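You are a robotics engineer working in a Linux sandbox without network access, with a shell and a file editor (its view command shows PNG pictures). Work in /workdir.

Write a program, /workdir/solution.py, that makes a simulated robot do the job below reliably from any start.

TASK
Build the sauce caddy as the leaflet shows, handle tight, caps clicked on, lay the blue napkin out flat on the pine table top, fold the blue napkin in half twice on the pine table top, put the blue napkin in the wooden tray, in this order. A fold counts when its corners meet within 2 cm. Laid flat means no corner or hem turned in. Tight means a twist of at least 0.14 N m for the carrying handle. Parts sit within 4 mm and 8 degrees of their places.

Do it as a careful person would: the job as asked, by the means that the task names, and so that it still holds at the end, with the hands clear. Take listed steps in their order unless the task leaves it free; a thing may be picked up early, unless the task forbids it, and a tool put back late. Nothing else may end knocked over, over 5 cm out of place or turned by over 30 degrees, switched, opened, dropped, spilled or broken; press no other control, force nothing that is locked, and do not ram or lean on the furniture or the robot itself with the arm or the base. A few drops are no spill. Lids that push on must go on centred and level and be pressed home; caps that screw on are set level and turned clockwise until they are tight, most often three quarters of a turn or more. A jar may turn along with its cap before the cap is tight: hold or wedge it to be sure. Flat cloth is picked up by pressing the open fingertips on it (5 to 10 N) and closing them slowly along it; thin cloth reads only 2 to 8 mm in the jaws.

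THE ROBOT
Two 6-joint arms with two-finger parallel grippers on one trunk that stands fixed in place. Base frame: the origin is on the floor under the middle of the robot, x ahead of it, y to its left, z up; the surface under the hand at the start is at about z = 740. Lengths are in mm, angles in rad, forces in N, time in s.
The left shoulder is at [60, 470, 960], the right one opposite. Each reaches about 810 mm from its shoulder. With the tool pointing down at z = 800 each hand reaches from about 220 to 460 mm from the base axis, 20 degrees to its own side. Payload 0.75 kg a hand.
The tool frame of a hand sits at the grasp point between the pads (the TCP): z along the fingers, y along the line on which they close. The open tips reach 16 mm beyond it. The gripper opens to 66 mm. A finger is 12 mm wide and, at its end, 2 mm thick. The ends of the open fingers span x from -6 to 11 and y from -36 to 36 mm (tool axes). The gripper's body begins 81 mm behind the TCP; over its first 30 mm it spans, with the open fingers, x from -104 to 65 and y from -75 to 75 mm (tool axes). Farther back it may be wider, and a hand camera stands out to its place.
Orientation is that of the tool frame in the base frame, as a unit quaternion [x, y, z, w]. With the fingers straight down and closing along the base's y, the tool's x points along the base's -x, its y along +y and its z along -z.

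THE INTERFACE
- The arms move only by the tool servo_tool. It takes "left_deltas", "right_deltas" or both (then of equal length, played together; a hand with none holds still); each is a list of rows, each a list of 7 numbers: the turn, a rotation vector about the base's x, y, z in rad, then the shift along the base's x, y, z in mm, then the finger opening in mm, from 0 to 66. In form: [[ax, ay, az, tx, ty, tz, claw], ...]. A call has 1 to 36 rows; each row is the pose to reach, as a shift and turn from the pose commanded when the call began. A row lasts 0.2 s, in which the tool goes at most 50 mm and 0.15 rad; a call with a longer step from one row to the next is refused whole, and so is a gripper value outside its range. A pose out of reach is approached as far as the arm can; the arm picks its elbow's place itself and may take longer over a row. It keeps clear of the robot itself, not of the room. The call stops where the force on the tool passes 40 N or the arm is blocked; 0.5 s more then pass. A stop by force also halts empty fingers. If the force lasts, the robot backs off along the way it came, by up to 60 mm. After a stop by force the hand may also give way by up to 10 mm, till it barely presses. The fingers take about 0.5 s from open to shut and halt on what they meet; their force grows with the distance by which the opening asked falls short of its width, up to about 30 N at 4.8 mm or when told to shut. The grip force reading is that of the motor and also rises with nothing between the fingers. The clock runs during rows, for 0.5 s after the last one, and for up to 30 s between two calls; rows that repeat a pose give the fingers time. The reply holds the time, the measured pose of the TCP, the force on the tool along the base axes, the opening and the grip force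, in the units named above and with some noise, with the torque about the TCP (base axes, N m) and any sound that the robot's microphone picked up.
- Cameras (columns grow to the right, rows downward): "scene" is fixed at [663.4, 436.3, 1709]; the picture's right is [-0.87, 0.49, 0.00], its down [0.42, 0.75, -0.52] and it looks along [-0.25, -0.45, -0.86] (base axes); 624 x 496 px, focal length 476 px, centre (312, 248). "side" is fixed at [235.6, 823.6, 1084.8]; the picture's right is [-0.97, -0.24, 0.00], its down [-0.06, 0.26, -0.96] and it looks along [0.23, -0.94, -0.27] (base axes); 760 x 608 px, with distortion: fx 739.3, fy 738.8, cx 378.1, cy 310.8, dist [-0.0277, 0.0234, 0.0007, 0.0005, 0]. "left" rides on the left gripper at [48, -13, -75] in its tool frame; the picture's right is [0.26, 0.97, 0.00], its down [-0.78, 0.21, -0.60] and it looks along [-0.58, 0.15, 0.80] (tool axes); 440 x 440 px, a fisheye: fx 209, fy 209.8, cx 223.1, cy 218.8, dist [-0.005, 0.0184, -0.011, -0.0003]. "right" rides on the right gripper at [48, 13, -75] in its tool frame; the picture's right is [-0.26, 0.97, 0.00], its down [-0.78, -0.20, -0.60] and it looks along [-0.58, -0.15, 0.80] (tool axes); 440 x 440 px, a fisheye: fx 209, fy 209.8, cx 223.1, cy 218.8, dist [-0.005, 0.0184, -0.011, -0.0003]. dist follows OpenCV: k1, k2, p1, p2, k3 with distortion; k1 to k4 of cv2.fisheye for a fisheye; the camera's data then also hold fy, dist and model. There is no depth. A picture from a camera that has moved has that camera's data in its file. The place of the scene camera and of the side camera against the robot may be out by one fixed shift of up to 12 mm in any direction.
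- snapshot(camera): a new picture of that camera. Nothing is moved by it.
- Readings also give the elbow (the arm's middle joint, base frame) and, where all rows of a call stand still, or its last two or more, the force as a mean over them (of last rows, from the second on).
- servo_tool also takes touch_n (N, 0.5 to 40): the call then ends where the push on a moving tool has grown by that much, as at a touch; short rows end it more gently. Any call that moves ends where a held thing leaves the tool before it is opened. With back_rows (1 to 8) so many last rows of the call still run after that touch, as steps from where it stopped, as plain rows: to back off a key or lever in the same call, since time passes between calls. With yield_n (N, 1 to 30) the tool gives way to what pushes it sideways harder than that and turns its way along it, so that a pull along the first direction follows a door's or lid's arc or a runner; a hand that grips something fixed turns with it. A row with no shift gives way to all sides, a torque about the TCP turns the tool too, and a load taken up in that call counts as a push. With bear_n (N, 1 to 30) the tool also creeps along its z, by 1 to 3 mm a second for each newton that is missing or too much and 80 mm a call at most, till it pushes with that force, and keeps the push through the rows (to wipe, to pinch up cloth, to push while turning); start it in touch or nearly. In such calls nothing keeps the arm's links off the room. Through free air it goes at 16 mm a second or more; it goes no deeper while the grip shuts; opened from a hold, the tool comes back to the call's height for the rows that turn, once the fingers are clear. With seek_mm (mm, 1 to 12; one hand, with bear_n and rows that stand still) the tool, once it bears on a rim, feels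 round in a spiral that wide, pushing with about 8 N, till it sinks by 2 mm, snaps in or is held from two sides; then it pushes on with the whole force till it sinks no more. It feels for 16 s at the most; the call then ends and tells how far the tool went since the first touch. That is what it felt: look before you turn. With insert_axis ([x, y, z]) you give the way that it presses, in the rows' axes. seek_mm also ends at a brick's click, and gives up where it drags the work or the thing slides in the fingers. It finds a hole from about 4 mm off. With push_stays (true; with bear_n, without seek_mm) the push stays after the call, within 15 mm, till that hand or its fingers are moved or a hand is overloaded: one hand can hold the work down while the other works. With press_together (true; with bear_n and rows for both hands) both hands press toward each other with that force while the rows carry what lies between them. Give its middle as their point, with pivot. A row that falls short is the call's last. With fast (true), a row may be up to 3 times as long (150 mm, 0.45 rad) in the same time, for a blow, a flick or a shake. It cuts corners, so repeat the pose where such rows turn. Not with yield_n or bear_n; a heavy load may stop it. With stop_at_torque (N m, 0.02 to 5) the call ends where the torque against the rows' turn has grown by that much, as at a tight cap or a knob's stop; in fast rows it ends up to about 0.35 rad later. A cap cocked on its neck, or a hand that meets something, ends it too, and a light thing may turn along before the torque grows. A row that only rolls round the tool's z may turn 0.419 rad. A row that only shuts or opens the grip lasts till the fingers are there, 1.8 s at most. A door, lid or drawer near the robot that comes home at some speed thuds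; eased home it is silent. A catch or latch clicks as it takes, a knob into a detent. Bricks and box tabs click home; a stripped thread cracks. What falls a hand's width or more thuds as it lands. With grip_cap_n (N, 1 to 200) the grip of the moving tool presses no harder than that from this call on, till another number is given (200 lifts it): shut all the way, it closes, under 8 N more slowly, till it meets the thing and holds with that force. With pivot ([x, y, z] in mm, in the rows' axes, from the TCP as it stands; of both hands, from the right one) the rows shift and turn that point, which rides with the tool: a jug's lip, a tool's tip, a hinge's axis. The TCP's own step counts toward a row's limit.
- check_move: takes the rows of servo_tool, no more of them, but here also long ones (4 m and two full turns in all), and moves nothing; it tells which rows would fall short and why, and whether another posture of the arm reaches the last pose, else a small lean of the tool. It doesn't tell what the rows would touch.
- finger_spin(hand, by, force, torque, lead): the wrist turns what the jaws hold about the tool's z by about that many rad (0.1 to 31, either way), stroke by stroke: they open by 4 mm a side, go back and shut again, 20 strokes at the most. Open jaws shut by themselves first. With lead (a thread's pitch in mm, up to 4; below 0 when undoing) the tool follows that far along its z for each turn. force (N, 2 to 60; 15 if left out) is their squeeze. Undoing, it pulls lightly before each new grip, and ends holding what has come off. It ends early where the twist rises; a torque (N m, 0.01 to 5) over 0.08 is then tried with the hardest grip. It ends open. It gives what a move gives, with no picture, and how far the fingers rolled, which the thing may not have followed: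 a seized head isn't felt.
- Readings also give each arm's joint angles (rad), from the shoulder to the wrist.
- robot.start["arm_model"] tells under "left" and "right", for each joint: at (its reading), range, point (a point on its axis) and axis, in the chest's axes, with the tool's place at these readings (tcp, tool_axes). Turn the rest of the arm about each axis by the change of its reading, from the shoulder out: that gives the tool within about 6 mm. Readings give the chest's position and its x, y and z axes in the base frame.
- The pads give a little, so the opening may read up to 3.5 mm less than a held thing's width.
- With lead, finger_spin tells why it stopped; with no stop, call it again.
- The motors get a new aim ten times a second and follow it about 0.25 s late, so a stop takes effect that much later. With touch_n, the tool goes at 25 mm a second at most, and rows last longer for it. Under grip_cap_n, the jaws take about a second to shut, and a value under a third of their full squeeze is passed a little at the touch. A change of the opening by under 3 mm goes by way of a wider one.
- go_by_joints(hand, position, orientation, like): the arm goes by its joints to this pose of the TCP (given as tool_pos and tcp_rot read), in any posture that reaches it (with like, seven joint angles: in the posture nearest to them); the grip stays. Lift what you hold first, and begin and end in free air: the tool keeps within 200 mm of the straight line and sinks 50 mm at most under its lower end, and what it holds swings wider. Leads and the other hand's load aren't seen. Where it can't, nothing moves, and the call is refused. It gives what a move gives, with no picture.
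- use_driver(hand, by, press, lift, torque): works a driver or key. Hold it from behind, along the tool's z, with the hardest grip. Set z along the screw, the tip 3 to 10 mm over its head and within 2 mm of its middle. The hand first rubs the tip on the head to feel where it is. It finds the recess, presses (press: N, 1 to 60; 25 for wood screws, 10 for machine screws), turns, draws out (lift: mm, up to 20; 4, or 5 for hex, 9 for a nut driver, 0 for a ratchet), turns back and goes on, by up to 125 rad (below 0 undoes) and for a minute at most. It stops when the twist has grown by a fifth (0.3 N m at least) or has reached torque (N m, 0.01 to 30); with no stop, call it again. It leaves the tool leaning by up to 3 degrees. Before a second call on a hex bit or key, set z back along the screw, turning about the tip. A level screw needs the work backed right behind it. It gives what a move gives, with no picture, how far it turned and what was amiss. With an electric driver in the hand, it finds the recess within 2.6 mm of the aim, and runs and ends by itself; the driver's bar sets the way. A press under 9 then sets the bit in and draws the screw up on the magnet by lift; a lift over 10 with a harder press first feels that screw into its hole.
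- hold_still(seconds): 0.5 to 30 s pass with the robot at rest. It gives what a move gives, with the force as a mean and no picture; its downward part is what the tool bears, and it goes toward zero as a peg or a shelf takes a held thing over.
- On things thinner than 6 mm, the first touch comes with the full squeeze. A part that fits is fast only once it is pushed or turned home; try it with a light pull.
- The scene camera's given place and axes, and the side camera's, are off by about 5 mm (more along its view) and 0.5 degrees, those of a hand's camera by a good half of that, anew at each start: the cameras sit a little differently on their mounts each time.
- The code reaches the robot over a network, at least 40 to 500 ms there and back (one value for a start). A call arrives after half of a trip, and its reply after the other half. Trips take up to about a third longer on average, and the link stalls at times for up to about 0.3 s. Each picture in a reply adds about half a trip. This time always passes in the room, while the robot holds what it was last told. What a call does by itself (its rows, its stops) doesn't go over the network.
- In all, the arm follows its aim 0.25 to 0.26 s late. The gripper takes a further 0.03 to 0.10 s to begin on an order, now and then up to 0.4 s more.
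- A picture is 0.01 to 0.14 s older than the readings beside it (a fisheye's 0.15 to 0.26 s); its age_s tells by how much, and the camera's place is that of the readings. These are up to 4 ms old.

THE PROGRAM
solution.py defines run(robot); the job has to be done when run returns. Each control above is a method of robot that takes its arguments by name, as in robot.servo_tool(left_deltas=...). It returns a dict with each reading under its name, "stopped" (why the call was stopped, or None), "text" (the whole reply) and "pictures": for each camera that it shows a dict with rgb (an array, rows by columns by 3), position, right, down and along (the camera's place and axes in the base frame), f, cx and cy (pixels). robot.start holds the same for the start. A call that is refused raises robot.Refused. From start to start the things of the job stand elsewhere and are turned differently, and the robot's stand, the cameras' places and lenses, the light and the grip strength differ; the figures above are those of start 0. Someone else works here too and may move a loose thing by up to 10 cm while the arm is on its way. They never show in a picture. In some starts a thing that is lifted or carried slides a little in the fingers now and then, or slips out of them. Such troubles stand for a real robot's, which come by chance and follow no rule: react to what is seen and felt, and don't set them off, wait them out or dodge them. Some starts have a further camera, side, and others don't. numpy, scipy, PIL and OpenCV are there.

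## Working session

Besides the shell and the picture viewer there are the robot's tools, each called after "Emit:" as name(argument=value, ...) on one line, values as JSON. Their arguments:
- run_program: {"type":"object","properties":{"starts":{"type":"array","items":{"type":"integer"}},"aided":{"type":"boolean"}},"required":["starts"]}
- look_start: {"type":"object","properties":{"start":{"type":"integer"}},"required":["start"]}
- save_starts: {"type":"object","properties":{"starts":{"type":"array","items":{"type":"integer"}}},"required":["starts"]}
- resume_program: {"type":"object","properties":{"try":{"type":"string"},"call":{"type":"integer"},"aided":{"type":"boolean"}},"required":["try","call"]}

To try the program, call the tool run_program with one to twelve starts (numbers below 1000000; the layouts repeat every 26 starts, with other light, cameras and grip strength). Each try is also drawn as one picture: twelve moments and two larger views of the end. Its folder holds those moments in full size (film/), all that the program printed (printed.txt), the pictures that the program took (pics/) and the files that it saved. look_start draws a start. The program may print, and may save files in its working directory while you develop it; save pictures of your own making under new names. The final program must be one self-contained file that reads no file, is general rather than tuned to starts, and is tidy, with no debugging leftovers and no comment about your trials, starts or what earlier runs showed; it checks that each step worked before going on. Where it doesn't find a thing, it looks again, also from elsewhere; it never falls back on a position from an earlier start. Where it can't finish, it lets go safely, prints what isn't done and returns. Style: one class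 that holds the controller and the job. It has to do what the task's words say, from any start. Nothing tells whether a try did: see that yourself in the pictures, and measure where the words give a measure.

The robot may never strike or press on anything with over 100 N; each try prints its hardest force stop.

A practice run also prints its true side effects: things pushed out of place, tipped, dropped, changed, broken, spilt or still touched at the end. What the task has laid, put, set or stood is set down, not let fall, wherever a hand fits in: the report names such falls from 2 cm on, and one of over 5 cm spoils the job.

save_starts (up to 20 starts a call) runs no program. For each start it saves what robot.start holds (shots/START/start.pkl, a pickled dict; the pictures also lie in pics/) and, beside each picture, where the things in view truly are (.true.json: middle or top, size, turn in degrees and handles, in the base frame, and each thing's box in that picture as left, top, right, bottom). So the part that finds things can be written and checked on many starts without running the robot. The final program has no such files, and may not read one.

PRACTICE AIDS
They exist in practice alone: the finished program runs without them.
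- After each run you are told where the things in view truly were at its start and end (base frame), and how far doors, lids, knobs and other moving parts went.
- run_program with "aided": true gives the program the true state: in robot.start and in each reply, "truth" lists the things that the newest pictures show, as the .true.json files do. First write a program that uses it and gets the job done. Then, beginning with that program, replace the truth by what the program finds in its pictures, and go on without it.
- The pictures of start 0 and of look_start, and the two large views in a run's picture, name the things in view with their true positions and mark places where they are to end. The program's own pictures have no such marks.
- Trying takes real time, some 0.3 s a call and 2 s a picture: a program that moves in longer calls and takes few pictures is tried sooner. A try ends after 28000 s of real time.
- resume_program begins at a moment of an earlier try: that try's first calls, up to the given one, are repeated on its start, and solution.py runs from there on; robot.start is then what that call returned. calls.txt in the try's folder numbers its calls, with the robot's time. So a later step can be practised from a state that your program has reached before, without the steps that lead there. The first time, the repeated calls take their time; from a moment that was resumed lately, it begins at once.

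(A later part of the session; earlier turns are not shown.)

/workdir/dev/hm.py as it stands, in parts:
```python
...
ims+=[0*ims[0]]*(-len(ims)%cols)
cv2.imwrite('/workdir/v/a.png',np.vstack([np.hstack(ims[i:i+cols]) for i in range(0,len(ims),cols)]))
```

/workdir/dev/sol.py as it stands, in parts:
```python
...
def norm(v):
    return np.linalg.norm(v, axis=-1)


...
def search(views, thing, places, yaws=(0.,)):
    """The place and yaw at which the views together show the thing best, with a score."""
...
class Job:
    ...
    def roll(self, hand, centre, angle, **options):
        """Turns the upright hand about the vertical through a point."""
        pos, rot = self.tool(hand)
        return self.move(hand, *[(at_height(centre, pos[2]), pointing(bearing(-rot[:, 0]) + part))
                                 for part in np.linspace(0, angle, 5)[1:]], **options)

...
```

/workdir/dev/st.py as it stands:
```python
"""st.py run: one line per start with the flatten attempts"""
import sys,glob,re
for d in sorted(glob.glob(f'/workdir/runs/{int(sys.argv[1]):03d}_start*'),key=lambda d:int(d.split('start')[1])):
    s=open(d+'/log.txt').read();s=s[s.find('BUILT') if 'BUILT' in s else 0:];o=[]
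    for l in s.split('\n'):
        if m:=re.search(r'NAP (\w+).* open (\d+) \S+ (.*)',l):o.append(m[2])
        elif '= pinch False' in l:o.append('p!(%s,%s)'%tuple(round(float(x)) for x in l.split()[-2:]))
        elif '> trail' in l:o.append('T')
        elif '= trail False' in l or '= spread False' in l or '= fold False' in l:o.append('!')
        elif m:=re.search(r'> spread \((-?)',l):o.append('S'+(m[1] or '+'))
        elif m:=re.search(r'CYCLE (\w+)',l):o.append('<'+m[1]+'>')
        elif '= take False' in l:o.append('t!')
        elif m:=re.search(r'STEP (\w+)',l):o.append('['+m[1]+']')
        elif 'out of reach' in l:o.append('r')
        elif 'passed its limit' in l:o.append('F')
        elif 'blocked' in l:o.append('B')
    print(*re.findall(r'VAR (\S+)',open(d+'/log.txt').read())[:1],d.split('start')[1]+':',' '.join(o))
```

Emit:
run_program(starts=[8,34,60,86,112,138,164,190,216,242,268,294], aided=true)

```text
start 8: the program ran to its end; ended at 582 s after 284 calls; force stops 0; side effects: none; picture: runs/077_start8/film.png
truly, at the start (base frame, mm): sauce caddy middle [387.0, 189.0, 760.0], turned 14.0 degrees; red squeeze bottle middle [521.0, 262.0, 787.0], turned -5.0 degrees; yellow squeeze bottle middle [565.0, 385.0, 787.0], turned -21.0 degrees; green squeeze bottle middle [473.0, 333.0, 787.0], turned -176.0 degrees; salt shaker middle [587.0, -340.0, 778.0], turned 22.0 degrees; carrying handle middle [523.0, -261.0, 811.0], turned -173.0 degrees; red nozzle cap middle [544.0, 456.0, 756.0], turned 23.0 degrees; yellow nozzle cap middle [427.0, 426.0, 756.0], turned -20.0 degrees; green nozzle cap middle [573.0, -16.0, 756.0], turned -116.0 degrees; blue napkin middle [447.0, -52.0, 761.0], its own corners [[450.0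, -18.0, 741.0], [419.0, -131.0, 742.0], [411.0, -1.0, 741.0], [507.0, 41.0, 740.0]], 19% lying open; pine table top top [590.0, 0.0, 740.0], turned 90.0 degrees; tray top [377.0, -354.0, 745.0], turned -91.0 degrees; wooden tray middle [377.0, -354.0, 751.0], turned -91.0 degrees
truly, at the end (base frame, mm): sauce caddy middle [364.0, 272.0, 760.0], turned 14.0 degrees; red squeeze bottle middle [521.0, 262.0, 787.0], turned -5.0 degrees; yellow squeeze bottle middle [565.0, 385.0, 787.0], turned -21.0 degrees; green squeeze bottle middle [473.0, 333.0, 787.0], turned -176.0 degrees; salt shaker middle [587.0, -340.0, 778.0], turned 22.0 degrees; carrying handle middle [429.0, -627.0, 811.0], turned 141.0 degrees; red nozzle cap middle [544.0, 456.0, 756.0], turned 23.0 degrees; yellow nozzle cap middle [427.0, 426.0, 756.0], turned -20.0 degrees; green nozzle cap middle [556.0, -628.0, 756.0], turned -97.0 degrees; blue napkin middle [378.0, -368.0, 755.0], its own corners [[305.0, -311.0, 757.0], [324.0, -319.0, 761.0], [299.0, -313.0, 764.0], [330.0, -285.0, 741.0]], 26% lying open; pine table top top [590.0, 0.0, 740.0], turned 90.0 degrees; tray top [373.0, -441.0, 745.0], turned -93.0 degrees; wooden tray middle [373.0, -441.0, 751.0], turned -93.0 degrees

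start 34: the program ran to its end; ended at 631 s after 300 calls; force stops 0; side effects: none; picture: runs/077_start34/film.png
truly, at the start (base frame, mm): sauce caddy middle [387.0, 189.0, 760.0], turned 14.0 degrees; red squeeze bottle middle [521.0, 262.0, 787.0], turned -5.0 degrees; yellow squeeze bottle middle [565.0, 385.0, 787.0], turned -21.0 degrees; green squeeze bottle middle [473.0, 333.0, 787.0], turned -176.0 degrees; salt shaker middle [587.0, -340.0, 778.0], turned 22.0 degrees; carrying handle middle [523.0, -261.0, 811.0], turned -173.0 degrees; red nozzle cap middle [544.0, 456.0, 756.0], turned 23.0 degrees; yellow nozzle cap middle [427.0, 426.0, 756.0], turned -20.0 degrees; green nozzle cap middle [573.0, -16.0, 756.0], turned -116.0 degrees; blue napkin middle [447.0, -52.0, 761.0], its own corners [[450.0, -18.0, 741.0], [419.0, -131.0, 742.0], [411.0, -1.0, 741.0], [507.0, 41.0, 740.0]], 19% lying open; pine table top top [590.0, 0.0, 740.0], turned 90.0 degrees; tray top [377.0, -354.0, 745.0], turned -91.0 degrees; wooden tray middle [377.0, -354.0, 751.0], turned -91.0 degrees; leaflet middle [765.0, 45.0, 873.0], turned -82.0 degrees
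truly, at the end (base frame, mm): sauce caddy middle [363.0, 275.0, 760.0], turned 14.0 degrees; red squeeze bottle middle [521.0, 262.0, 787.0], turned -5.0 degrees; yellow squeeze bottle middle [565.0, 385.0, 787.0], turned -21.0 degrees; green squeeze bottle middle [473.0, 333.0, 787.0], turned -176.0 degrees; salt shaker middle [587.0, -340.0, 778.0], turned 22.0 degrees; carrying handle middle [431.0, -625.0, 811.0], turned 140.0 degrees; red nozzle cap middle [544.0, 456.0, 756.0], turned 23.0 degrees; yellow nozzle cap middle [427.0, 426.0, 756.0], turned -20.0 degrees; green nozzle cap middle [557.0, -628.0, 756.0], turned -99.0 degrees; blue napkin middle [357.0, -370.0, 749.0], its own corners [[274.0, -309.0, 751.0], [273.0, -321.0, 746.0], [270.0, -349.0, 768.0], [282.0, -347.0, 756.0]], 27% lying open; pine table top top [590.0, 0.0, 740.0], turned 90.0 degrees; tray top [377.0, -354.0, 745.0], turned -91.0 degrees; wooden tray middle [377.0, -354.0, 751.0], turned -91.0 degrees

start 60: the program ran to its end; ended at 603 s after 284 calls; force stops 0; side effects: none; picture: runs/077_start60/film.png
truly, at the start (base frame, mm): sauce caddy middle [387.0, 189.0, 760.0], turned 14.0 degrees; red squeeze bottle middle [521.0, 262.0, 787.0], turned -5.0 degrees; yellow squeeze bottle middle [565.0, 385.0, 787.0], turned -21.0 degrees; green squeeze bottle middle [473.0, 333.0, 787.0], turned -176.0 degrees; salt shaker middle [587.0, -340.0, 778.0], turned 22.0 degrees; carrying handle middle [523.0, -261.0, 811.0], turned -173.0 degrees; red nozzle cap middle [544.0, 456.0, 756.0], turned 23.0 degrees; yellow nozzle cap middle [427.0, 426.0, 756.0], turned -20.0 degrees; green nozzle cap middle [573.0, -16.0, 756.0], turned -116.0 degrees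; blue napkin middle [447.0, -52.0, 761.0], its own corners [[450.0, -18.0, 741.0], [419.0, -131.0, 742.0], [411.0, -1.0, 741.0], [507.0, 41.0, 740.0]], 19% lying open; pine table top top [590.0, 0.0, 740.0], turned 90.0 degrees; tray top [377.0, -354.0, 745.0], turned -91.0 degrees; wooden tray middle [377.0, -354.0, 751.0], turned -91.0 degrees
truly, at the end (base frame, mm): sauce caddy middle [369.0, 272.0, 760.0], turned 13.0 degrees; red squeeze bottle middle [521.0, 262.0, 787.0], turned -5.0 degrees; yellow squeeze bottle middle [565.0, 385.0, 787.0], turned -21.0 degrees; green squeeze bottle middle [473.0, 333.0, 787.0], turned -176.0 degrees; salt shaker middle [587.0, -340.0, 778.0], turned 22.0 degrees; carrying handle middle [427.0, -625.0, 811.0], turned 141.0 degrees; red nozzle cap middle [544.0, 456.0, 756.0], turned 23.0 degrees; yellow nozzle cap middle [427.0, 426.0, 756.0], turned -20.0 degrees; green nozzle cap middle [556.0, -628.0, 756.0], turned -99.0 degrees; blue napkin middle [382.0, -20.0, 745.0], its own corners [[325.0, -92.0, 754.0], [307.0, -58.0, 741.0], [318.0, -98.0, 741.0], [309.0, -91.0, 741.0]], 27% lying open; pine table top top [590.0, 0.0, 740.0], turned 90.0 degrees; tray top [377.0, -354.0, 745.0], turned -91.0 degrees; wooden tray middle [377.0, -354.0, 751.0], turned -91.0 degrees; leaflet middle [765.0, 45.0, 873.0], turned -82.0 degrees

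start 86: the program ran to its end; ended at 621 s after 265 calls; force stops 0; side effects: none; picture: runs/077_start86/film.png
truly, at the start (base frame, mm): sauce caddy middle [387.0, 189.0, 760.0], turned 14.0 degrees; red squeeze bottle middle [521.0, 262.0, 787.0], turned -5.0 degrees; yellow squeeze bottle middle [565.0, 385.0, 787.0], turned -21.0 degrees; green squeeze bottle middle [473.0, 333.0, 787.0], turned -176.0 degrees; salt shaker middle [587.0, -340.0, 778.0], turned 22.0 degrees; carrying handle middle [523.0, -261.0, 811.0], turned -173.0 degrees; red nozzle cap middle [544.0, 456.0, 756.0], turned 23.0 degrees; yellow nozzle cap middle [427.0, 426.0, 756.0], turned -20.0 degrees; green nozzle cap middle [573.0, -16.0, 756.0], turned -116.0 degrees; blue napkin middle [447.0, -52.0, 761.0], its own corners [[450.0, -18.0, 741.0], [419.0, -131.0, 742.0], [411.0, -1.0, 741.0], [507.0, 41.0, 740.0]], 19% lying open; pine table top top [590.0, 0.0, 740.0], turned 90.0 degrees; tray top [377.0, -354.0, 745.0], turned -91.0 degrees; wooden tray middle [377.0, -354.0, 751.0], turned -91.0 degrees
truly, at the end (base frame, mm): sauce caddy middle [367.0, 272.0, 760.0], turned 13.0 degrees; red squeeze bottle middle [521.0, 262.0, 787.0], turned -5.0 degrees; yellow squeeze bottle middle [565.0, 385.0, 787.0], turned -21.0 degrees; green squeeze bottle middle [473.0, 333.0, 787.0], turned -176.0 degrees; salt shaker middle [587.0, -340.0, 778.0], turned 22.0 degrees; carrying handle middle [429.0, -625.0, 811.0], turned 140.0 degrees; red nozzle cap middle [544.0, 456.0, 756.0], turned 23.0 degrees; yellow nozzle cap middle [427.0, 426.0, 756.0], turned -20.0 degrees; green nozzle cap middle [616.0, -4.0, 756.0], turned -97.0 degrees; blue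 napkin middle [376.0, -19.0, 746.0], its own corners [[303.0, -91.0, 741.0], [365.0, -88.0, 741.0], [282.0, -51.0, 741.0], [284.0, -78.0, 741.0]], 27% lying open; pine table top top [590.0, 0.0, 740.0], turned 90.0 degrees; tray top [377.0, -354.0, 745.0], turned -91.0 degrees; wooden tray middle [377.0, -354.0, 751.0], turned -91.0 degrees; leaflet middle [765.0, 45.0, 873.0], turned -82.0 degrees
Trouble: the right arm does not get to where it is sent.

start 112: the program ran to its end; ended at 527 s after 230 calls; force stops 0; side effects: none; picture: runs/077_start112/film.png
truly, at the start (base frame, mm): sauce caddy middle [387.0, 189.0, 760.0], turned 14.0 degrees; red squeeze bottle middle [521.0, 262.0, 787.0], turned -5.0 degrees; yellow squeeze bottle middle [565.0, 385.0, 787.0], turned -21.0 degrees; green squeeze bottle middle [473.0, 333.0, 787.0], turned -176.0 degrees; salt shaker middle [587.0, -340.0, 778.0], turned 22.0 degrees; carrying handle middle [523.0, -261.0, 811.0], turned -173.0 degrees; red nozzle cap middle [544.0, 456.0, 756.0], turned 23.0 degrees; yellow nozzle cap middle [427.0, 426.0, 756.0], turned -20.0 degrees; green nozzle cap middle [573.0, -16.0, 756.0], turned -116.0 degrees; blue napkin middle [447.0, -52.0, 761.0], its own corners [[450.0, -18.0, 741.0], [419.0, -131.0, 742.0], [411.0, -1.0, 741.0], [507.0, 41.0, 740.0]], 19% lying open; pine table top top [590.0, 0.0, 740.0], turned 90.0 degrees; tray top [377.0, -354.0, 745.0], turned -91.0 degrees; wooden tray middle [377.0, -354.0, 751.0], turned -91.0 degrees
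truly, at the end (base frame, mm): sauce caddy middle [366.0, 275.0, 760.0], turned 13.0 degrees; red squeeze bottle middle [521.0, 262.0, 787.0], turned -5.0 degrees; yellow squeeze bottle middle [565.0, 385.0, 787.0], turned -21.0 degrees; green squeeze bottle middle [473.0, 333.0, 787.0], turned -176.0 degrees; salt shaker middle [587.0, -340.0, 778.0], turned 22.0 degrees; carrying handle middle [431.0, -625.0, 811.0], turned 141.0 degrees; red nozzle cap middle [544.0, 456.0, 756.0], turned 23.0 degrees; yellow nozzle cap middle [427.0, 426.0, 756.0], turned -20.0 degrees; green nozzle cap middle [556.0, -627.0, 756.0], turned -99.0 degrees; blue napkin middle [431.0, -34.0, 741.0], its own corners [[298.0, -191.0, 741.0], [275.0, 97.0, 746.0], [560.0, 123.0, 741.0], [573.0, -153.0, 741.0]], 98% lying open; pine table top top [590.0, 0.0, 740.0], turned 90.0 degrees; tray top [377.0, -354.0, 745.0], turned -91.0 degrees; wooden tray middle [377.0, -354.0, 751.0], turned -91.0 degrees; leaflet middle [765.0, 45.0, 873.0], turned -82.0 degrees
KeyError: 'time'

start 138: the program ran to its end; ended at 545 s after 234 calls; force stops 1, the hardest at 40 N; side effects: none; picture: runs/077_start138/film.png
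truly, at the start (base frame, mm): sauce caddy middle [387.0, 189.0, 760.0], turned 14.0 degrees; red squeeze bottle middle [521.0, 262.0, 787.0], turned -5.0 degrees; yellow squeeze bottle middle [565.0, 385.0, 787.0], turned -21.0 degrees; green squeeze bottle middle [473.0, 333.0, 787.0], turned -176.0 degrees; salt shaker middle [587.0, -340.0, 778.0], turned 22.0 degrees; carrying handle middle [523.0, -261.0, 811.0], turned -173.0 degrees; red nozzle cap middle [544.0, 456.0, 756.0], turned 23.0 degrees; yellow nozzle cap middle [427.0, 426.0, 756.0], turned -20.0 degrees; green nozzle cap middle [573.0, -16.0, 756.0], turned -116.0 degrees; blue napkin middle [447.0, -52.0, 761.0], its own corners [[450.0, -18.0, 741.0], [419.0, -131.0, 742.0], [411.0, -1.0, 741.0], [507.0, 41.0, 740.0]], 19% lying open; pine table top top [590.0, 0.0, 740.0], turned 90.0 degrees; tray top [377.0, -354.0, 745.0], turned -91.0 degrees; wooden tray middle [377.0, -354.0, 751.0], turned -91.0 degrees
truly, at the end (base frame, mm): sauce caddy middle [365.0, 274.0, 760.0], turned 13.0 degrees; red squeeze bottle middle [521.0, 262.0, 787.0], turned -5.0 degrees; yellow squeeze bottle middle [565.0, 385.0, 787.0], turned -21.0 degrees; green squeeze bottle middle [473.0, 333.0, 787.0], turned -176.0 degrees; salt shaker middle [587.0, -340.0, 778.0], turned 22.0 degrees; carrying handle middle [429.0, -626.0, 811.0], turned 140.0 degrees; yellow nozzle cap middle [427.0, 426.0, 756.0], turned -20.0 degrees; green nozzle cap middle [556.0, -628.0, 756.0], turned -100.0 degrees; blue napkin middle [414.0, -34.0, 742.0], its own corners [[559.0, -180.0, 746.0], [277.0, -173.0, 741.0], [269.0, 109.0, 745.0], [530.0, 75.0, 741.0]], 98% lying open; pine table top top [590.0, 0.0, 740.0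], turned 90.0 degrees; tray top [377.0, -354.0, 745.0], turned -91.0 degrees; wooden tray middle [377.0, -354.0, 751.0], turned -91.0 degrees; leaflet middle [765.0, 45.0, 873.0], turned -82.0 degrees
KeyError: 'time'

start 164: the program ran to its end; ended at 558 s after 275 calls; force stops 0; side effects: none; picture: runs/077_start164/film.png
truly, at the start (base frame, mm): sauce caddy middle [387.0, 189.0, 760.0], turned 14.0 degrees; red squeeze bottle middle [521.0, 262.0, 787.0], turned -5.0 degrees; yellow squeeze bottle middle [565.0, 385.0, 787.0], turned -21.0 degrees; green squeeze bottle middle [473.0, 333.0, 787.0], turned -176.0 degrees; salt shaker middle [587.0, -340.0, 778.0], turned 22.0 degrees; carrying handle middle [523.0, -261.0, 811.0], turned -173.0 degrees; red nozzle cap middle [544.0, 456.0, 756.0], turned 23.0 degrees; yellow nozzle cap middle [427.0, 426.0, 756.0], turned -20.0 degrees; green nozzle cap middle [573.0, -16.0, 756.0], turned -116.0 degrees; blue napkin middle [447.0, -52.0, 761.0], its own corners [[450.0, -18.0, 741.0], [419.0, -131.0, 742.0], [411.0, -1.0, 741.0], [507.0, 41.0, 740.0]], 19% lying open; pine table top top [590.0, 0.0, 740.0], turned 90.0 degrees; tray top [377.0, -354.0, 745.0], turned -91.0 degrees; wooden tray middle [377.0, -354.0, 751.0], turned -91.0 degrees
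truly, at the end (base frame, mm): sauce caddy middle [366.0, 274.0, 760.0], turned 13.0 degrees; red squeeze bottle middle [521.0, 262.0, 787.0], turned -5.0 degrees; yellow squeeze bottle middle [565.0, 385.0, 787.0], turned -21.0 degrees; green squeeze bottle middle [473.0, 333.0, 787.0], turned -176.0 degrees; salt shaker middle [587.0, -340.0, 778.0], turned 22.0 degrees; carrying handle middle [430.0, -625.0, 811.0], turned 140.0 degrees; red nozzle cap middle [544.0, 456.0, 756.0], turned 23.0 degrees; yellow nozzle cap middle [427.0, 426.0, 756.0], turned -20.0 degrees; green nozzle cap middle [556.0, -627.0, 756.0], turned -98.0 degrees; blue napkin middle [374.0, -361.0, 749.0], its own corners [[305.0, -310.0, 746.0], [304.0, -302.0, 755.0], [293.0, -315.0, 758.0], [301.0, -296.0, 760.0]], 26% lying open; pine table top top [590.0, 0.0, 740.0], turned 90.0 degrees; tray top [377.0, -354.0, 745.0], turned -91.0 degrees; wooden tray middle [377.0, -354.0, 751.0], turned -91.0 degrees

start 190: the program ran to its end; ended at 597 s after 302 calls; force stops 0; side effects: none; picture: runs/077_start190/film.png
truly, at the start (base frame, mm): sauce caddy middle [387.0, 189.0, 760.0], turned 14.0 degrees; red squeeze bottle middle [521.0, 262.0, 787.0], turned -5.0 degrees; yellow squeeze bottle middle [565.0, 385.0, 787.0], turned -21.0 degrees; green squeeze bottle middle [473.0, 333.0, 787.0], turned -176.0 degrees; salt shaker middle [587.0, -340.0, 778.0], turned 22.0 degrees; carrying handle middle [523.0, -261.0, 811.0], turned -173.0 degrees; red nozzle cap middle [544.0, 456.0, 756.0], turned 23.0 degrees; yellow nozzle cap middle [427.0, 426.0, 756.0], turned -20.0 degrees; green nozzle cap middle [573.0, -16.0, 756.0], turned -116.0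 degrees; blue napkin middle [447.0, -52.0, 761.0], its own corners [[450.0, -18.0, 741.0], [419.0, -131.0, 742.0], [411.0, -1.0, 741.0], [507.0, 41.0, 740.0]], 19% lying open; pine table top top [590.0, 0.0, 740.0], turned 90.0 degrees; tray top [377.0, -354.0, 745.0], turned -91.0 degrees; wooden tray middle [377.0, -354.0, 751.0], turned -91.0 degrees; leaflet middle [765.0, 45.0, 873.0], turned -82.0 degrees
truly, at the end (base frame, mm): sauce caddy middle [366.0, 272.0, 760.0], turned 14.0 degrees; red squeeze bottle middle [521.0, 262.0, 787.0], turned -5.0 degrees; yellow squeeze bottle middle [565.0, 385.0, 787.0], turned -21.0 degrees; green squeeze bottle middle [473.0, 333.0, 787.0], turned -176.0 degrees; salt shaker middle [587.0, -340.0, 778.0], turned 22.0 degrees; carrying handle middle [430.0, -625.0, 811.0], turned 140.0 degrees; red nozzle cap middle [544.0, 456.0, 756.0], turned 23.0 degrees; yellow nozzle cap middle [427.0, 426.0, 756.0], turned -20.0 degrees; green nozzle cap middle [555.0, -628.0, 756.0], turned -98.0 degrees; blue napkin middle [368.0, -368.0, 750.0], its own corners [[310.0, -291.0, 746.0], [287.0, -312.0, 749.0], [274.0, -319.0, 746.0], [309.0, -299.0, 746.0]], 27% lying open; pine table top top [590.0, 0.0, 740.0], turned 90.0 degrees; tray top [377.0, -354.0, 745.0], turned -91.0 degrees; wooden tray middle [377.0, -354.0, 751.0], turned -91.0 degrees

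start 216: the program ran to its end; ended at 615 s after 282 calls; force stops 0; side effects: none; picture: runs/077_start216/film.png
truly, at the start (base frame, mm): sauce caddy middle [387.0, 189.0, 760.0], turned 14.0 degrees; red squeeze bottle middle [521.0, 262.0, 787.0], turned -5.0 degrees; yellow squeeze bottle middle [565.0, 385.0, 787.0], turned -21.0 degrees; green squeeze bottle middle [473.0, 333.0, 787.0], turned -176.0 degrees; salt shaker middle [587.0, -340.0, 778.0], turned 22.0 degrees; carrying handle middle [523.0, -261.0, 811.0], turned -173.0 degrees; red nozzle cap middle [544.0, 456.0, 756.0], turned 23.0 degrees; yellow nozzle cap middle [427.0, 426.0, 756.0], turned -20.0 degrees; green nozzle cap middle [573.0, -16.0, 756.0], turned -116.0 degrees; blue napkin middle [447.0, -52.0, 761.0], its own corners [[450.0, -18.0, 741.0], [419.0, -131.0, 742.0], [411.0, -1.0, 741.0], [507.0, 41.0, 740.0]], 19% lying open; pine table top top [590.0, 0.0, 740.0], turned 90.0 degrees; tray top [377.0, -354.0, 745.0], turned -91.0 degrees; wooden tray middle [377.0, -354.0, 751.0], turned -91.0 degrees
truly, at the end (base frame, mm): sauce caddy middle [366.0, 272.0, 760.0], turned 13.0 degrees; red squeeze bottle middle [521.0, 262.0, 787.0], turned -5.0 degrees; yellow squeeze bottle middle [565.0, 385.0, 787.0], turned -21.0 degrees; green squeeze bottle middle [473.0, 333.0, 787.0], turned -176.0 degrees; salt shaker middle [587.0, -340.0, 778.0], turned 22.0 degrees; carrying handle middle [430.0, -626.0, 811.0], turned 140.0 degrees; red nozzle cap middle [544.0, 456.0, 756.0], turned 23.0 degrees; yellow nozzle cap middle [427.0, 426.0, 756.0], turned -20.0 degrees; green nozzle cap middle [555.0, -629.0, 756.0], turned -97.0 degrees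; blue napkin middle [361.0, -374.0, 750.0], its own corners [[274.0, -320.0, 746.0], [298.0, -319.0, 747.0], [287.0, -332.0, 756.0], [289.0, -316.0, 750.0]], 25% lying open; pine table top top [590.0, 0.0, 740.0], turned 90.0 degrees; tray top [377.0, -354.0, 745.0], turned -91.0 degrees; wooden tray middle [377.0, -354.0, 751.0], turned -91.0 degrees

start 242: the program ran to its end; ended at 550 s after 229 calls; force stops 1, the hardest at 40 N; side effects: none; picture: runs/077_start242/film.png
truly, at the start (base frame, mm): sauce caddy middle [387.0, 189.0, 760.0], turned 14.0 degrees; red squeeze bottle middle [521.0, 262.0, 787.0], turned -5.0 degrees; yellow squeeze bottle middle [565.0, 385.0, 787.0], turned -21.0 degrees; green squeeze bottle middle [473.0, 333.0, 787.0], turned -176.0 degrees; salt shaker middle [587.0, -340.0, 778.0], turned 22.0 degrees; carrying handle middle [523.0, -261.0, 811.0], turned -173.0 degrees; red nozzle cap middle [544.0, 456.0, 756.0], turned 23.0 degrees; yellow nozzle cap middle [427.0, 426.0, 756.0], turned -20.0 degrees; green nozzle cap middle [573.0, -16.0, 756.0], turned -116.0 degrees; blue napkin middle [447.0, -52.0, 761.0], its own corners [[450.0, -18.0, 741.0], [419.0, -131.0, 742.0], [411.0, -1.0, 741.0], [507.0, 41.0, 740.0]], 19% lying open; pine table top top [590.0, 0.0, 740.0], turned 90.0 degrees; tray top [377.0, -354.0, 745.0], turned -91.0 degrees; wooden tray middle [377.0, -354.0, 751.0], turned -91.0 degrees
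truly, at the end (base frame, mm): sauce caddy middle [364.0, 274.0, 760.0], turned 13.0 degrees; red squeeze bottle middle [521.0, 262.0, 787.0], turned -5.0 degrees; yellow squeeze bottle middle [565.0, 385.0, 787.0], turned -21.0 degrees; green squeeze bottle middle [473.0, 333.0, 787.0], turned -176.0 degrees; salt shaker middle [587.0, -340.0, 778.0], turned 22.0 degrees; carrying handle middle [428.0, -626.0, 811.0], turned 141.0 degrees; red nozzle cap middle [544.0, 456.0, 756.0], turned 23.0 degrees; yellow nozzle cap middle [427.0, 426.0, 756.0], turned -20.0 degrees; blue napkin middle [456.0, -16.0, 742.0], its own corners [[559.0, 123.0, 741.0], [559.0, -167.0, 744.0], [311.0, -156.0, 741.0], [333.0, 133.0, 741.0]], 88% lying open; pine table top top [590.0, 0.0, 740.0], turned 90.0 degrees; tray top [377.0, -354.0, 745.0], turned -91.0 degrees; wooden tray middle [377.0, -354.0, 751.0], turned -91.0 degrees; leaflet middle [765.0, 45.0, 873.0], turned -82.0 degrees
KeyError: 'time'

start 268: the program ran to its end; ended at 641 s after 311 calls; force stops 1, the hardest at 40 N; side effects: none; picture: runs/077_start268/film.png
truly, at the start (base frame, mm): sauce caddy middle [387.0, 189.0, 760.0], turned 14.0 degrees; red squeeze bottle middle [521.0, 262.0, 787.0], turned -5.0 degrees; yellow squeeze bottle middle [565.0, 385.0, 787.0], turned -21.0 degrees; green squeeze bottle middle [473.0, 333.0, 787.0], turned -176.0 degrees; salt shaker middle [587.0, -340.0, 778.0], turned 22.0 degrees; carrying handle middle [523.0, -261.0, 811.0], turned -173.0 degrees; red nozzle cap middle [544.0, 456.0, 756.0], turned 23.0 degrees; yellow nozzle cap middle [427.0, 426.0, 756.0], turned -20.0 degrees; green nozzle cap middle [573.0, -16.0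, 756.0], turned -116.0 degrees; blue napkin middle [447.0, -52.0, 761.0], its own corners [[450.0, -18.0, 741.0], [419.0, -131.0, 742.0], [411.0, -1.0, 741.0], [507.0, 41.0, 740.0]], 19% lying open; pine table top top [590.0, 0.0, 740.0], turned 90.0 degrees; tray top [377.0, -354.0, 745.0], turned -91.0 degrees; wooden tray middle [377.0, -354.0, 751.0], turned -91.0 degrees
truly, at the end (base frame, mm): sauce caddy middle [367.0, 274.0, 760.0], turned 13.0 degrees; red squeeze bottle middle [521.0, 262.0, 787.0], turned -5.0 degrees; yellow squeeze bottle middle [565.0, 385.0, 787.0], turned -21.0 degrees; green squeeze bottle middle [473.0, 333.0, 787.0], turned -176.0 degrees; salt shaker middle [587.0, -340.0, 778.0], turned 22.0 degrees; carrying handle middle [429.0, -625.0, 811.0], turned 141.0 degrees; red nozzle cap middle [544.0, 456.0, 756.0], turned 23.0 degrees; yellow nozzle cap middle [427.0, 426.0, 756.0], turned -20.0 degrees; green nozzle cap middle [555.0, -628.0, 756.0], turned 170.0 degrees; blue napkin middle [384.0, -360.0, 751.0], its own corners [[332.0, -275.0, 760.0], [330.0, -288.0, 752.0], [308.0, -295.0, 746.0], [304.0, -341.0, 746.0]], 27% lying open; pine table top top [590.0, 0.0, 740.0], turned 90.0 degrees; tray top [377.0, -354.0, 745.0], turned -91.0 degrees; wooden tray middle [377.0, -354.0, 751.0], turned -91.0 degrees

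start 294: the program ran to its end; ended at 585 s after 288 calls; force stops 0; side effects: none; picture: runs/077_start294/film.png
truly, at the start (base frame, mm): sauce caddy middle [387.0, 189.0, 760.0], turned 14.0 degrees; red squeeze bottle middle [521.0, 262.0, 787.0], turned -5.0 degrees; yellow squeeze bottle middle [565.0, 385.0, 787.0], turned -21.0 degrees; green squeeze bottle middle [473.0, 333.0, 787.0], turned -176.0 degrees; salt shaker middle [587.0, -340.0, 778.0], turned 22.0 degrees; carrying handle middle [523.0, -261.0, 811.0], turned -173.0 degrees; red nozzle cap middle [544.0, 456.0, 756.0], turned 23.0 degrees; yellow nozzle cap middle [427.0, 426.0, 756.0], turned -20.0 degrees; green nozzle cap middle [573.0, -16.0, 756.0], turned -116.0 degrees; blue napkin middle [447.0, -52.0, 761.0], its own corners [[450.0, -18.0, 741.0], [419.0, -131.0, 742.0], [411.0, -1.0, 741.0], [507.0, 41.0, 740.0]], 19% lying open; pine table top top [590.0, 0.0, 740.0], turned 90.0 degrees; tray top [377.0, -354.0, 745.0], turned -91.0 degrees; wooden tray middle [377.0, -354.0, 751.0], turned -91.0 degrees
truly, at the end (base frame, mm): sauce caddy middle [367.0, 275.0, 760.0], turned 13.0 degrees; red squeeze bottle middle [521.0, 262.0, 787.0], turned -5.0 degrees; yellow squeeze bottle middle [565.0, 385.0, 787.0], turned -21.0 degrees; green squeeze bottle middle [473.0, 333.0, 787.0], turned -176.0 degrees; salt shaker middle [587.0, -340.0, 778.0], turned 22.0 degrees; carrying handle middle [427.0, -625.0, 811.0], turned 140.0 degrees; red nozzle cap middle [544.0, 456.0, 756.0], turned 23.0 degrees; yellow nozzle cap middle [427.0, 426.0, 756.0], turned -20.0 degrees; green nozzle cap middle [556.0, -627.0, 756.0], turned -97.0 degrees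; blue napkin middle [361.0, -376.0, 750.0], its own corners [[292.0, -333.0, 753.0], [304.0, -290.0, 746.0], [277.0, -344.0, 769.0], [292.0, -346.0, 747.0]], 28% lying open; pine table top top [590.0, 0.0, 740.0], turned 90.0 degrees; tray top [377.0, -354.0, 745.0], turned -91.0 degrees; wooden tray middle [377.0, -354.0, 751.0], turned -91.0 degrees
```

```bash
cd /workdir/dev; python3 st.py 77
```

```text
A 8: 19 T 28 S- 55 S+ 98 97 [fold_across] r 49 [fold_along] 50 ! 48 [fold_along] 27 [tray] 26
B 34: 19 T 25 S+ 73 r S- 93 S+ 97 98 [fold_across] 50 [fold_along] 52 ! 50 [fold_along] 27 [tray] 27
C 60: 19 T 26 T 22 S+ 51 S- 95 97 [fold_across] r 52 [fold_along] 52 ! 52 [fold_along] 27
D 86: 19 T 23 S+ 64 r r r r p!(0,2) S- 96 95 [fold_across] 50 [fold_along] 50 ! 47 [fold_along] 27
A 112: 19 T 27 S+ 74 p!(2,0) p!(2,0) p!(2,0) p!(2,0) t! 75 S+ 86 S+ 96 98
B 138: 19 T 34 S- 56 S+ 95 S+ ! T F ! 35 T 32 S+ 94 r r r r S+ 98
C 164: 19 T 32 S+ 74 S- 98 98 [fold_across] 51 [fold_along] 50 ! 48 [fold_along] 26 [tray] 26
D 190: 19 T 29 S+ 72 p!(2,0) p!(2,0) S- 98 98 [fold_across] 49 [fold_along] 50 ! 47 [fold_along] 27 [tray] 27
A 216: 19 T 28 S- 54 S+ 95 94 [fold_across] r 48 [fold_along] 48 ! 44 [fold_along] r r 26 [tray] 25
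B 242: 19 T 31 S- 72 F S+ 93 S- 90 p!(2,0) S+ 90 S- 88
C 268: 19 T 27 S- 36 F S+ 55 r S- 98 98 [fold_across] 50 [fold_along] 51 ! 48 [fold_along] 27 [tray] 27
D 294: 19 T 28 S- 66 S+ 90 93 [fold_across] 49 [fold_along] 51 ! 51 [fold_along] r 28 [tray] 28
```

```bash
cd /workdir/dev; cat > fs.py <<'E'
"""fold stats"""
import sys,glob,re,numpy as np
n=lambda v:np.linalg.norm(v,axis=-1)
f=lambda a:str(np.round(a).astype(int).tolist()).replace(', ',',')
for d in sorted(glob.glob(f'/workdir/runs/{int(sys.argv[1]):03d}_start*'),key=lambda d:int(d.split('start')[1])):
    ev=[]
    for l in open(d+'/log.txt'):
        if m:=re.search(r'^(\d+) .*(?:HANG|NAP) (\w+) (\[\[.*?\]\])',l):
            t=re.search(r'tips \[(.*?)\] \[(.*?)\]',l);ev.append((m[2],np.array(eval(m[3]),float),t and np.array([t[1].split(),t[2].split()],float),l))
        elif m:=re.search(r'STEP (.*)',l):ev.append(('STEP',m[1],None,l))
        elif m:=re.search(r'FLAW (\S+)',l):ev.append(('FLAW',round(float(m[1])),None,l))
    if not any(e[0]=='STEP' for e in ev):continue
    print('==',d.split('start')[1]);o='';step='';sm=0
    for i,(k,C,T,l) in enumerate(ev):
        if k=='FLAW':
            fl=C
            if step or sm:o+=f' fl{C}'
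        if k=='smoothed' and not sm:sm=1;print(o) if o else 0;o=f'  smooth fl{fl} z{f(V[:,2]-741)} s{f(n(V-np.roll(V,1,0)))}';step=''
        if k=='view' and sm:o+=f' -> z{f(C[:,2]-741)} s{f(n(C-np.roll(C,1,0)))}'
        if k=='STEP':print(o);o='  '+C;step=C;sm=0
        if step.startswith('fold_across'):
            if k=='landed':
                ix=np.argsort(C[:,0]);near=sorted(ix[:2],key=lambda i:-C[i,1]);far=sorted(ix[2:],key=lambda i:-C[i,1]);o+=' mid '+f(T[:,0]-(C[near,0]+C[far,0])/2);L=C
            if k=='shut':o+=' gath '+f((C-L)[near+far,0])
            if k=='taut':o+=' hang '+f((C[near]-C[far])[:,1:])
            if k=='view':o+=' end '+f(C[near]-C[far])
        if step.startswith(('fold_along','tray','draw')):
            ix=[near[0],far[0],far[1],near[1]]
            if k=='landed':o+=' pre '+f(n(C[near]-C[far]))+' len '+f(abs(C[ix,0]-T[1,0]));L=C
            if k=='shut':o+=' gath '+f((C-L)[ix,0])+' g'+l.split(' g ')[1].strip()
            if k=='taut':o+=' hang '+f(T[1,2]-C[ix,2])+'y'+f(C[ix,1]-T[1,1])
            if k in('off','tray'):o+=f' end x{f(C[ix,0]-C[:,0].mean())}y{f(C[ix,1]-C[:,1].mean())}z{f(C[ix,2]-741)} MAX {n(C[:,None]-C).max():.0f}'
        if k=='view':V=C
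    print(o)
E
python3 fs.py 77
```

```text
== 8
  smooth fl13 z[0,0,0,12] s[293,278,284,285] -> z[0,-5,0,4] s[295,285,279,289] fl14
  fold_across 10 14 0 mid [9,4] gath [31,29,-21,-28] hang [[-10,-16],[-7,12]] end [[-67,27,-1],[10,-1,-1]] fl17
  fold_along 10 11 1 pre [70,9] len [145,114,135,137] gath [29,28,-22,-22] g4.4 3.0 fl137
  fold_along 20 20 0 pre [74,11] len [138,112,125,129] gath [32,27,-29,-23] g2.5 3.3 hang [116,128,114,113]y[-22,35,-20,-9] end x[2,-26,4,20]y[-16,21,-10,5]z[0,0,0,1] MAX 48 fl34
  tray end x[-16,16,-10,10]y[-6,22,-4,-12]z[23,0,16,20] MAX 48
== 34
  smooth fl12 z[3,9,4,1] s[280,283,285,285] -> z[2,9,1,0] s[291,292,293,289] fl8
  fold_across 10 14 0 mid [6,1] gath [21,15,-11,-16] hang [[9,-1],[7,2]] end [[-19,20,6],[-2,7,10]] fl7
  fold_along 20 20 0 pre [27,11] len [143,125,147,141] gath [32,32,-28,-28] g2.6 3.1 fl138
  fold_along 10 11 1 pre [26,12] len [142,124,147,141] gath [27,25,-26,-30] g4.5 3.0 hang [118,104,135,113]y[-11,7,2,-6] end x[-1,14,-14,1]y[-8,8,6,-6]z[10,7,10,0] MAX 28 fl12
  tray end x[-5,7,-1,-2]y[-18,-16,22,10]z[27,15,10,5] MAX 44
== 60
  smooth fl14 z[11,1,3,15] s[257,291,290,267] -> z[10,0,0,13] s[284,293,294,278] fl7
  fold_across 10 14 0 mid [2,-4] gath [27,28,-18,-4] hang [[-4,15],[-12,32]] end [[10,-12,15],[28,-11,1]] fl11
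  fold_along 10 20 0 pre [19,31] len [136,148,137,150] gath [25,22,-15,-18] g2.5 9.0 fl144
  fold_along 20 11 1 pre [20,34] len [130,145,138,153] gath [31,31,-37,-28] g2.4 2.5 hang [94,116,102,124]y[-11,-17,-29,21] end x[10,-6,3,-8]y[-7,-6,-13,27]z[13,0,0,0] MAX 41 fl15
== 86
  smooth fl6 z[0,9,4,11] s[288,279,282,292] -> z[0,10,5,6] s[292,287,279,291] fl12
  fold_across 10 14 0 mid [2,4] gath [25,22,-23,-20] hang [[16,28],[33,5]] end [[-69,73,0],[8,35,9]] fl30
  fold_along 20 11 1 pre [98,32] len [157,89,147,116] gath [29,29,-11,-28] g2.8 2.2 fl160
  fold_along 10 20 0 pre [109,37] len [166,86,145,108] gath [21,30,-24,-32] g2.8 2.9 hang [133,130,117,54]y[10,-5,-26,-17] end x[-26,-24,-6,56]y[26,-1,-14,-11]z[0,0,0,0] MAX 91 fl24
== 164
  smooth fl8 z[1,0,0,7] s[284,282,286,290] -> z[0,0,0,6] s[291,291,292,292] fl7
  fold_across 10 14 0 mid [2,3] gath [20,38,-13,-17] hang [[-8,3],[39,33]] end [[1,-7,1],[13,56,-2]] fl10
  fold_along 10 20 0 pre [7,60] len [134,141,145,88] gath [21,12,-14,11] g2.6 3.6 fl140
  fold_along 20 11 1 pre [15,25] len [135,150,139,115] gath [15,22,-31,-20] g2.1 8.7 hang [120,136,135,127]y[-1,11,13,13] end x[0,-14,10,4]y[-11,2,5,4]z[6,7,0,10] MAX 26 fl15
  tray end x[-8,0,4,3]y[-9,10,-4,4]z[17,19,5,14] MAX 21
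== 190
  smooth fl10 z[0,0,0,12] s[287,280,290,288] -> z[0,0,0,12] s[288,293,283,289] fl12
  fold_across 10 14 0 mid [6,4] gath [30,28,-42,-24] hang [[17,-7],[21,-20]] end [[-15,25,0],[-18,15,-3]] fl22
  fold_along 20 11 1 pre [29,21] len [149,126,148,132] gath [23,23,-23,-25] g4.6 8.4 fl141
  fold_along 10 20 0 pre [29,12] len [148,126,146,138] gath [34,26,-23,-24] g2.6 7.4 hang [114,118,134,110]y[-33,14,10,-14] end x[-1,-11,8,4]y[-25,21,16,-11]z[3,2,0,3] MAX 47 fl16
  tray end x[-21,14,15,-8]y[-14,6,14,-7]z[5,5,5,8] MAX 46
== 216
  smooth fl20 z[0,0,9,9] s[243,275,279,278] -> z[0,0,0,6] s[262,282,282,284] fl13
  fold_across 10 14 0 mid [4,2] gath [30,26,-32,-17] hang [[-7,3],[9,29]] end [[3,-4,9],[20,37,-18]] fl17
  fold_along 10 11 1 pre [10,44] len [137,144,136,102] gath [28,31,-22,-18] g2.3 8.7 fl124
  fold_along 20 20 0 pre [10,42] len [135,140,122,91] gath [27,26,-26,-21] g9.0 10.1 hang [116,127,111,121]y[3,4,-10,7] end x[2,-10,-2,10]y[0,4,-12,8]z[8,2,0,0] MAX 24 fl13
  tray end x[0,2,-13,11]y[-10,6,2,3]z[15,9,5,6] MAX 24
== 268
  smooth fl14 z[1,0,7,0] s[282,278,280,283] -> z[2,0,8,0] s[293,280,283,290] fl12
  fold_across 10 14 0 mid [3,7] gath [13,26,-9,-18] hang [[-13,1],[-20,6]] end [[-15,-13,0],[-1,-26,7]] fl15
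  fold_along 10 20 0 pre [23,26] len [138,153,123,148] gath [43,23,-17,-24] g2.2 3.2 fl151
  fold_along 20 11 1 pre [36,20] len [120,151,128,146] gath [37,45,-24,-27] g2.2 2.0 hang [100,140,127,117]y[-24,9,0,-19] end x[15,-20,4,2]y[-21,13,15,-8]z[7,0,1,2] MAX 49 fl25
  tray end x[-14,14,12,-10]y[-41,25,12,5]z[5,19,11,5] MAX 73
== 294
  smooth fl21 z[0,0,0,0] s[246,277,279,250] -> z[0,0,-13,0] s[254,285,283,259] fl29
  fold_across 10 14 0 mid [-10,6] gath [26,2,-12,-23] hang [[-13,22],[18,-29]] end [[-10,2,-16],[-29,18,-5]] fl20
  fold_along 20 11 1 pre [18,33] len [145,134,148,130] gath [33,28,-18,-25] g2.7 7.9 fl141
  fold_along 10 20 0 pre [19,36] len [143,136,144,125] gath [41,37,-30,-37] g3.3 2.7 hang [101,118,141,99]y[2,12,40,-29] end x[-1,-11,4,9]y[-9,-3,54,-41]z[0,7,0,5] MAX 95 fl19
  tray end x[1,1,13,-14]y[-18,-5,38,-16]z[6,12,5,28] MAX 65
```

```bash
cd /workdir/dev; cat > tv.py <<'E'
"""tv.py run size n [starts]: last n top views per start"""
import sys,glob,cv2,numpy as np
sz=int(sys.argv[2]);n=int(sys.argv[3]);rows=[]
for d in sorted(glob.glob(f'/workdir/runs/{int(sys.argv[1]):03d}_start*'),key=lambda d:int(d.split('start')[1])):
    s=d.split('start')[1]
    if sys.argv[4:] and s not in sys.argv[4:]:continue
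    T=[cv2.resize(cv2.imread(f)[30:-30,30:-30],(sz,sz),interpolation=cv2.INTER_AREA) for f in sorted(glob.glob(d+'/top_*.png'))][-n:]
    T+=[0*T[0]]*(n-len(T));r=np.hstack(T);cv2.putText(r,s,(2,12),0,.45,(0,0,200));rows.append(r)
cv2.imwrite('/workdir/v/a.png',np.vstack(rows))
E
python3 tv.py 77 215 7 8 34 60 86 164 190 216 268 294
```

```text
(no output)
```

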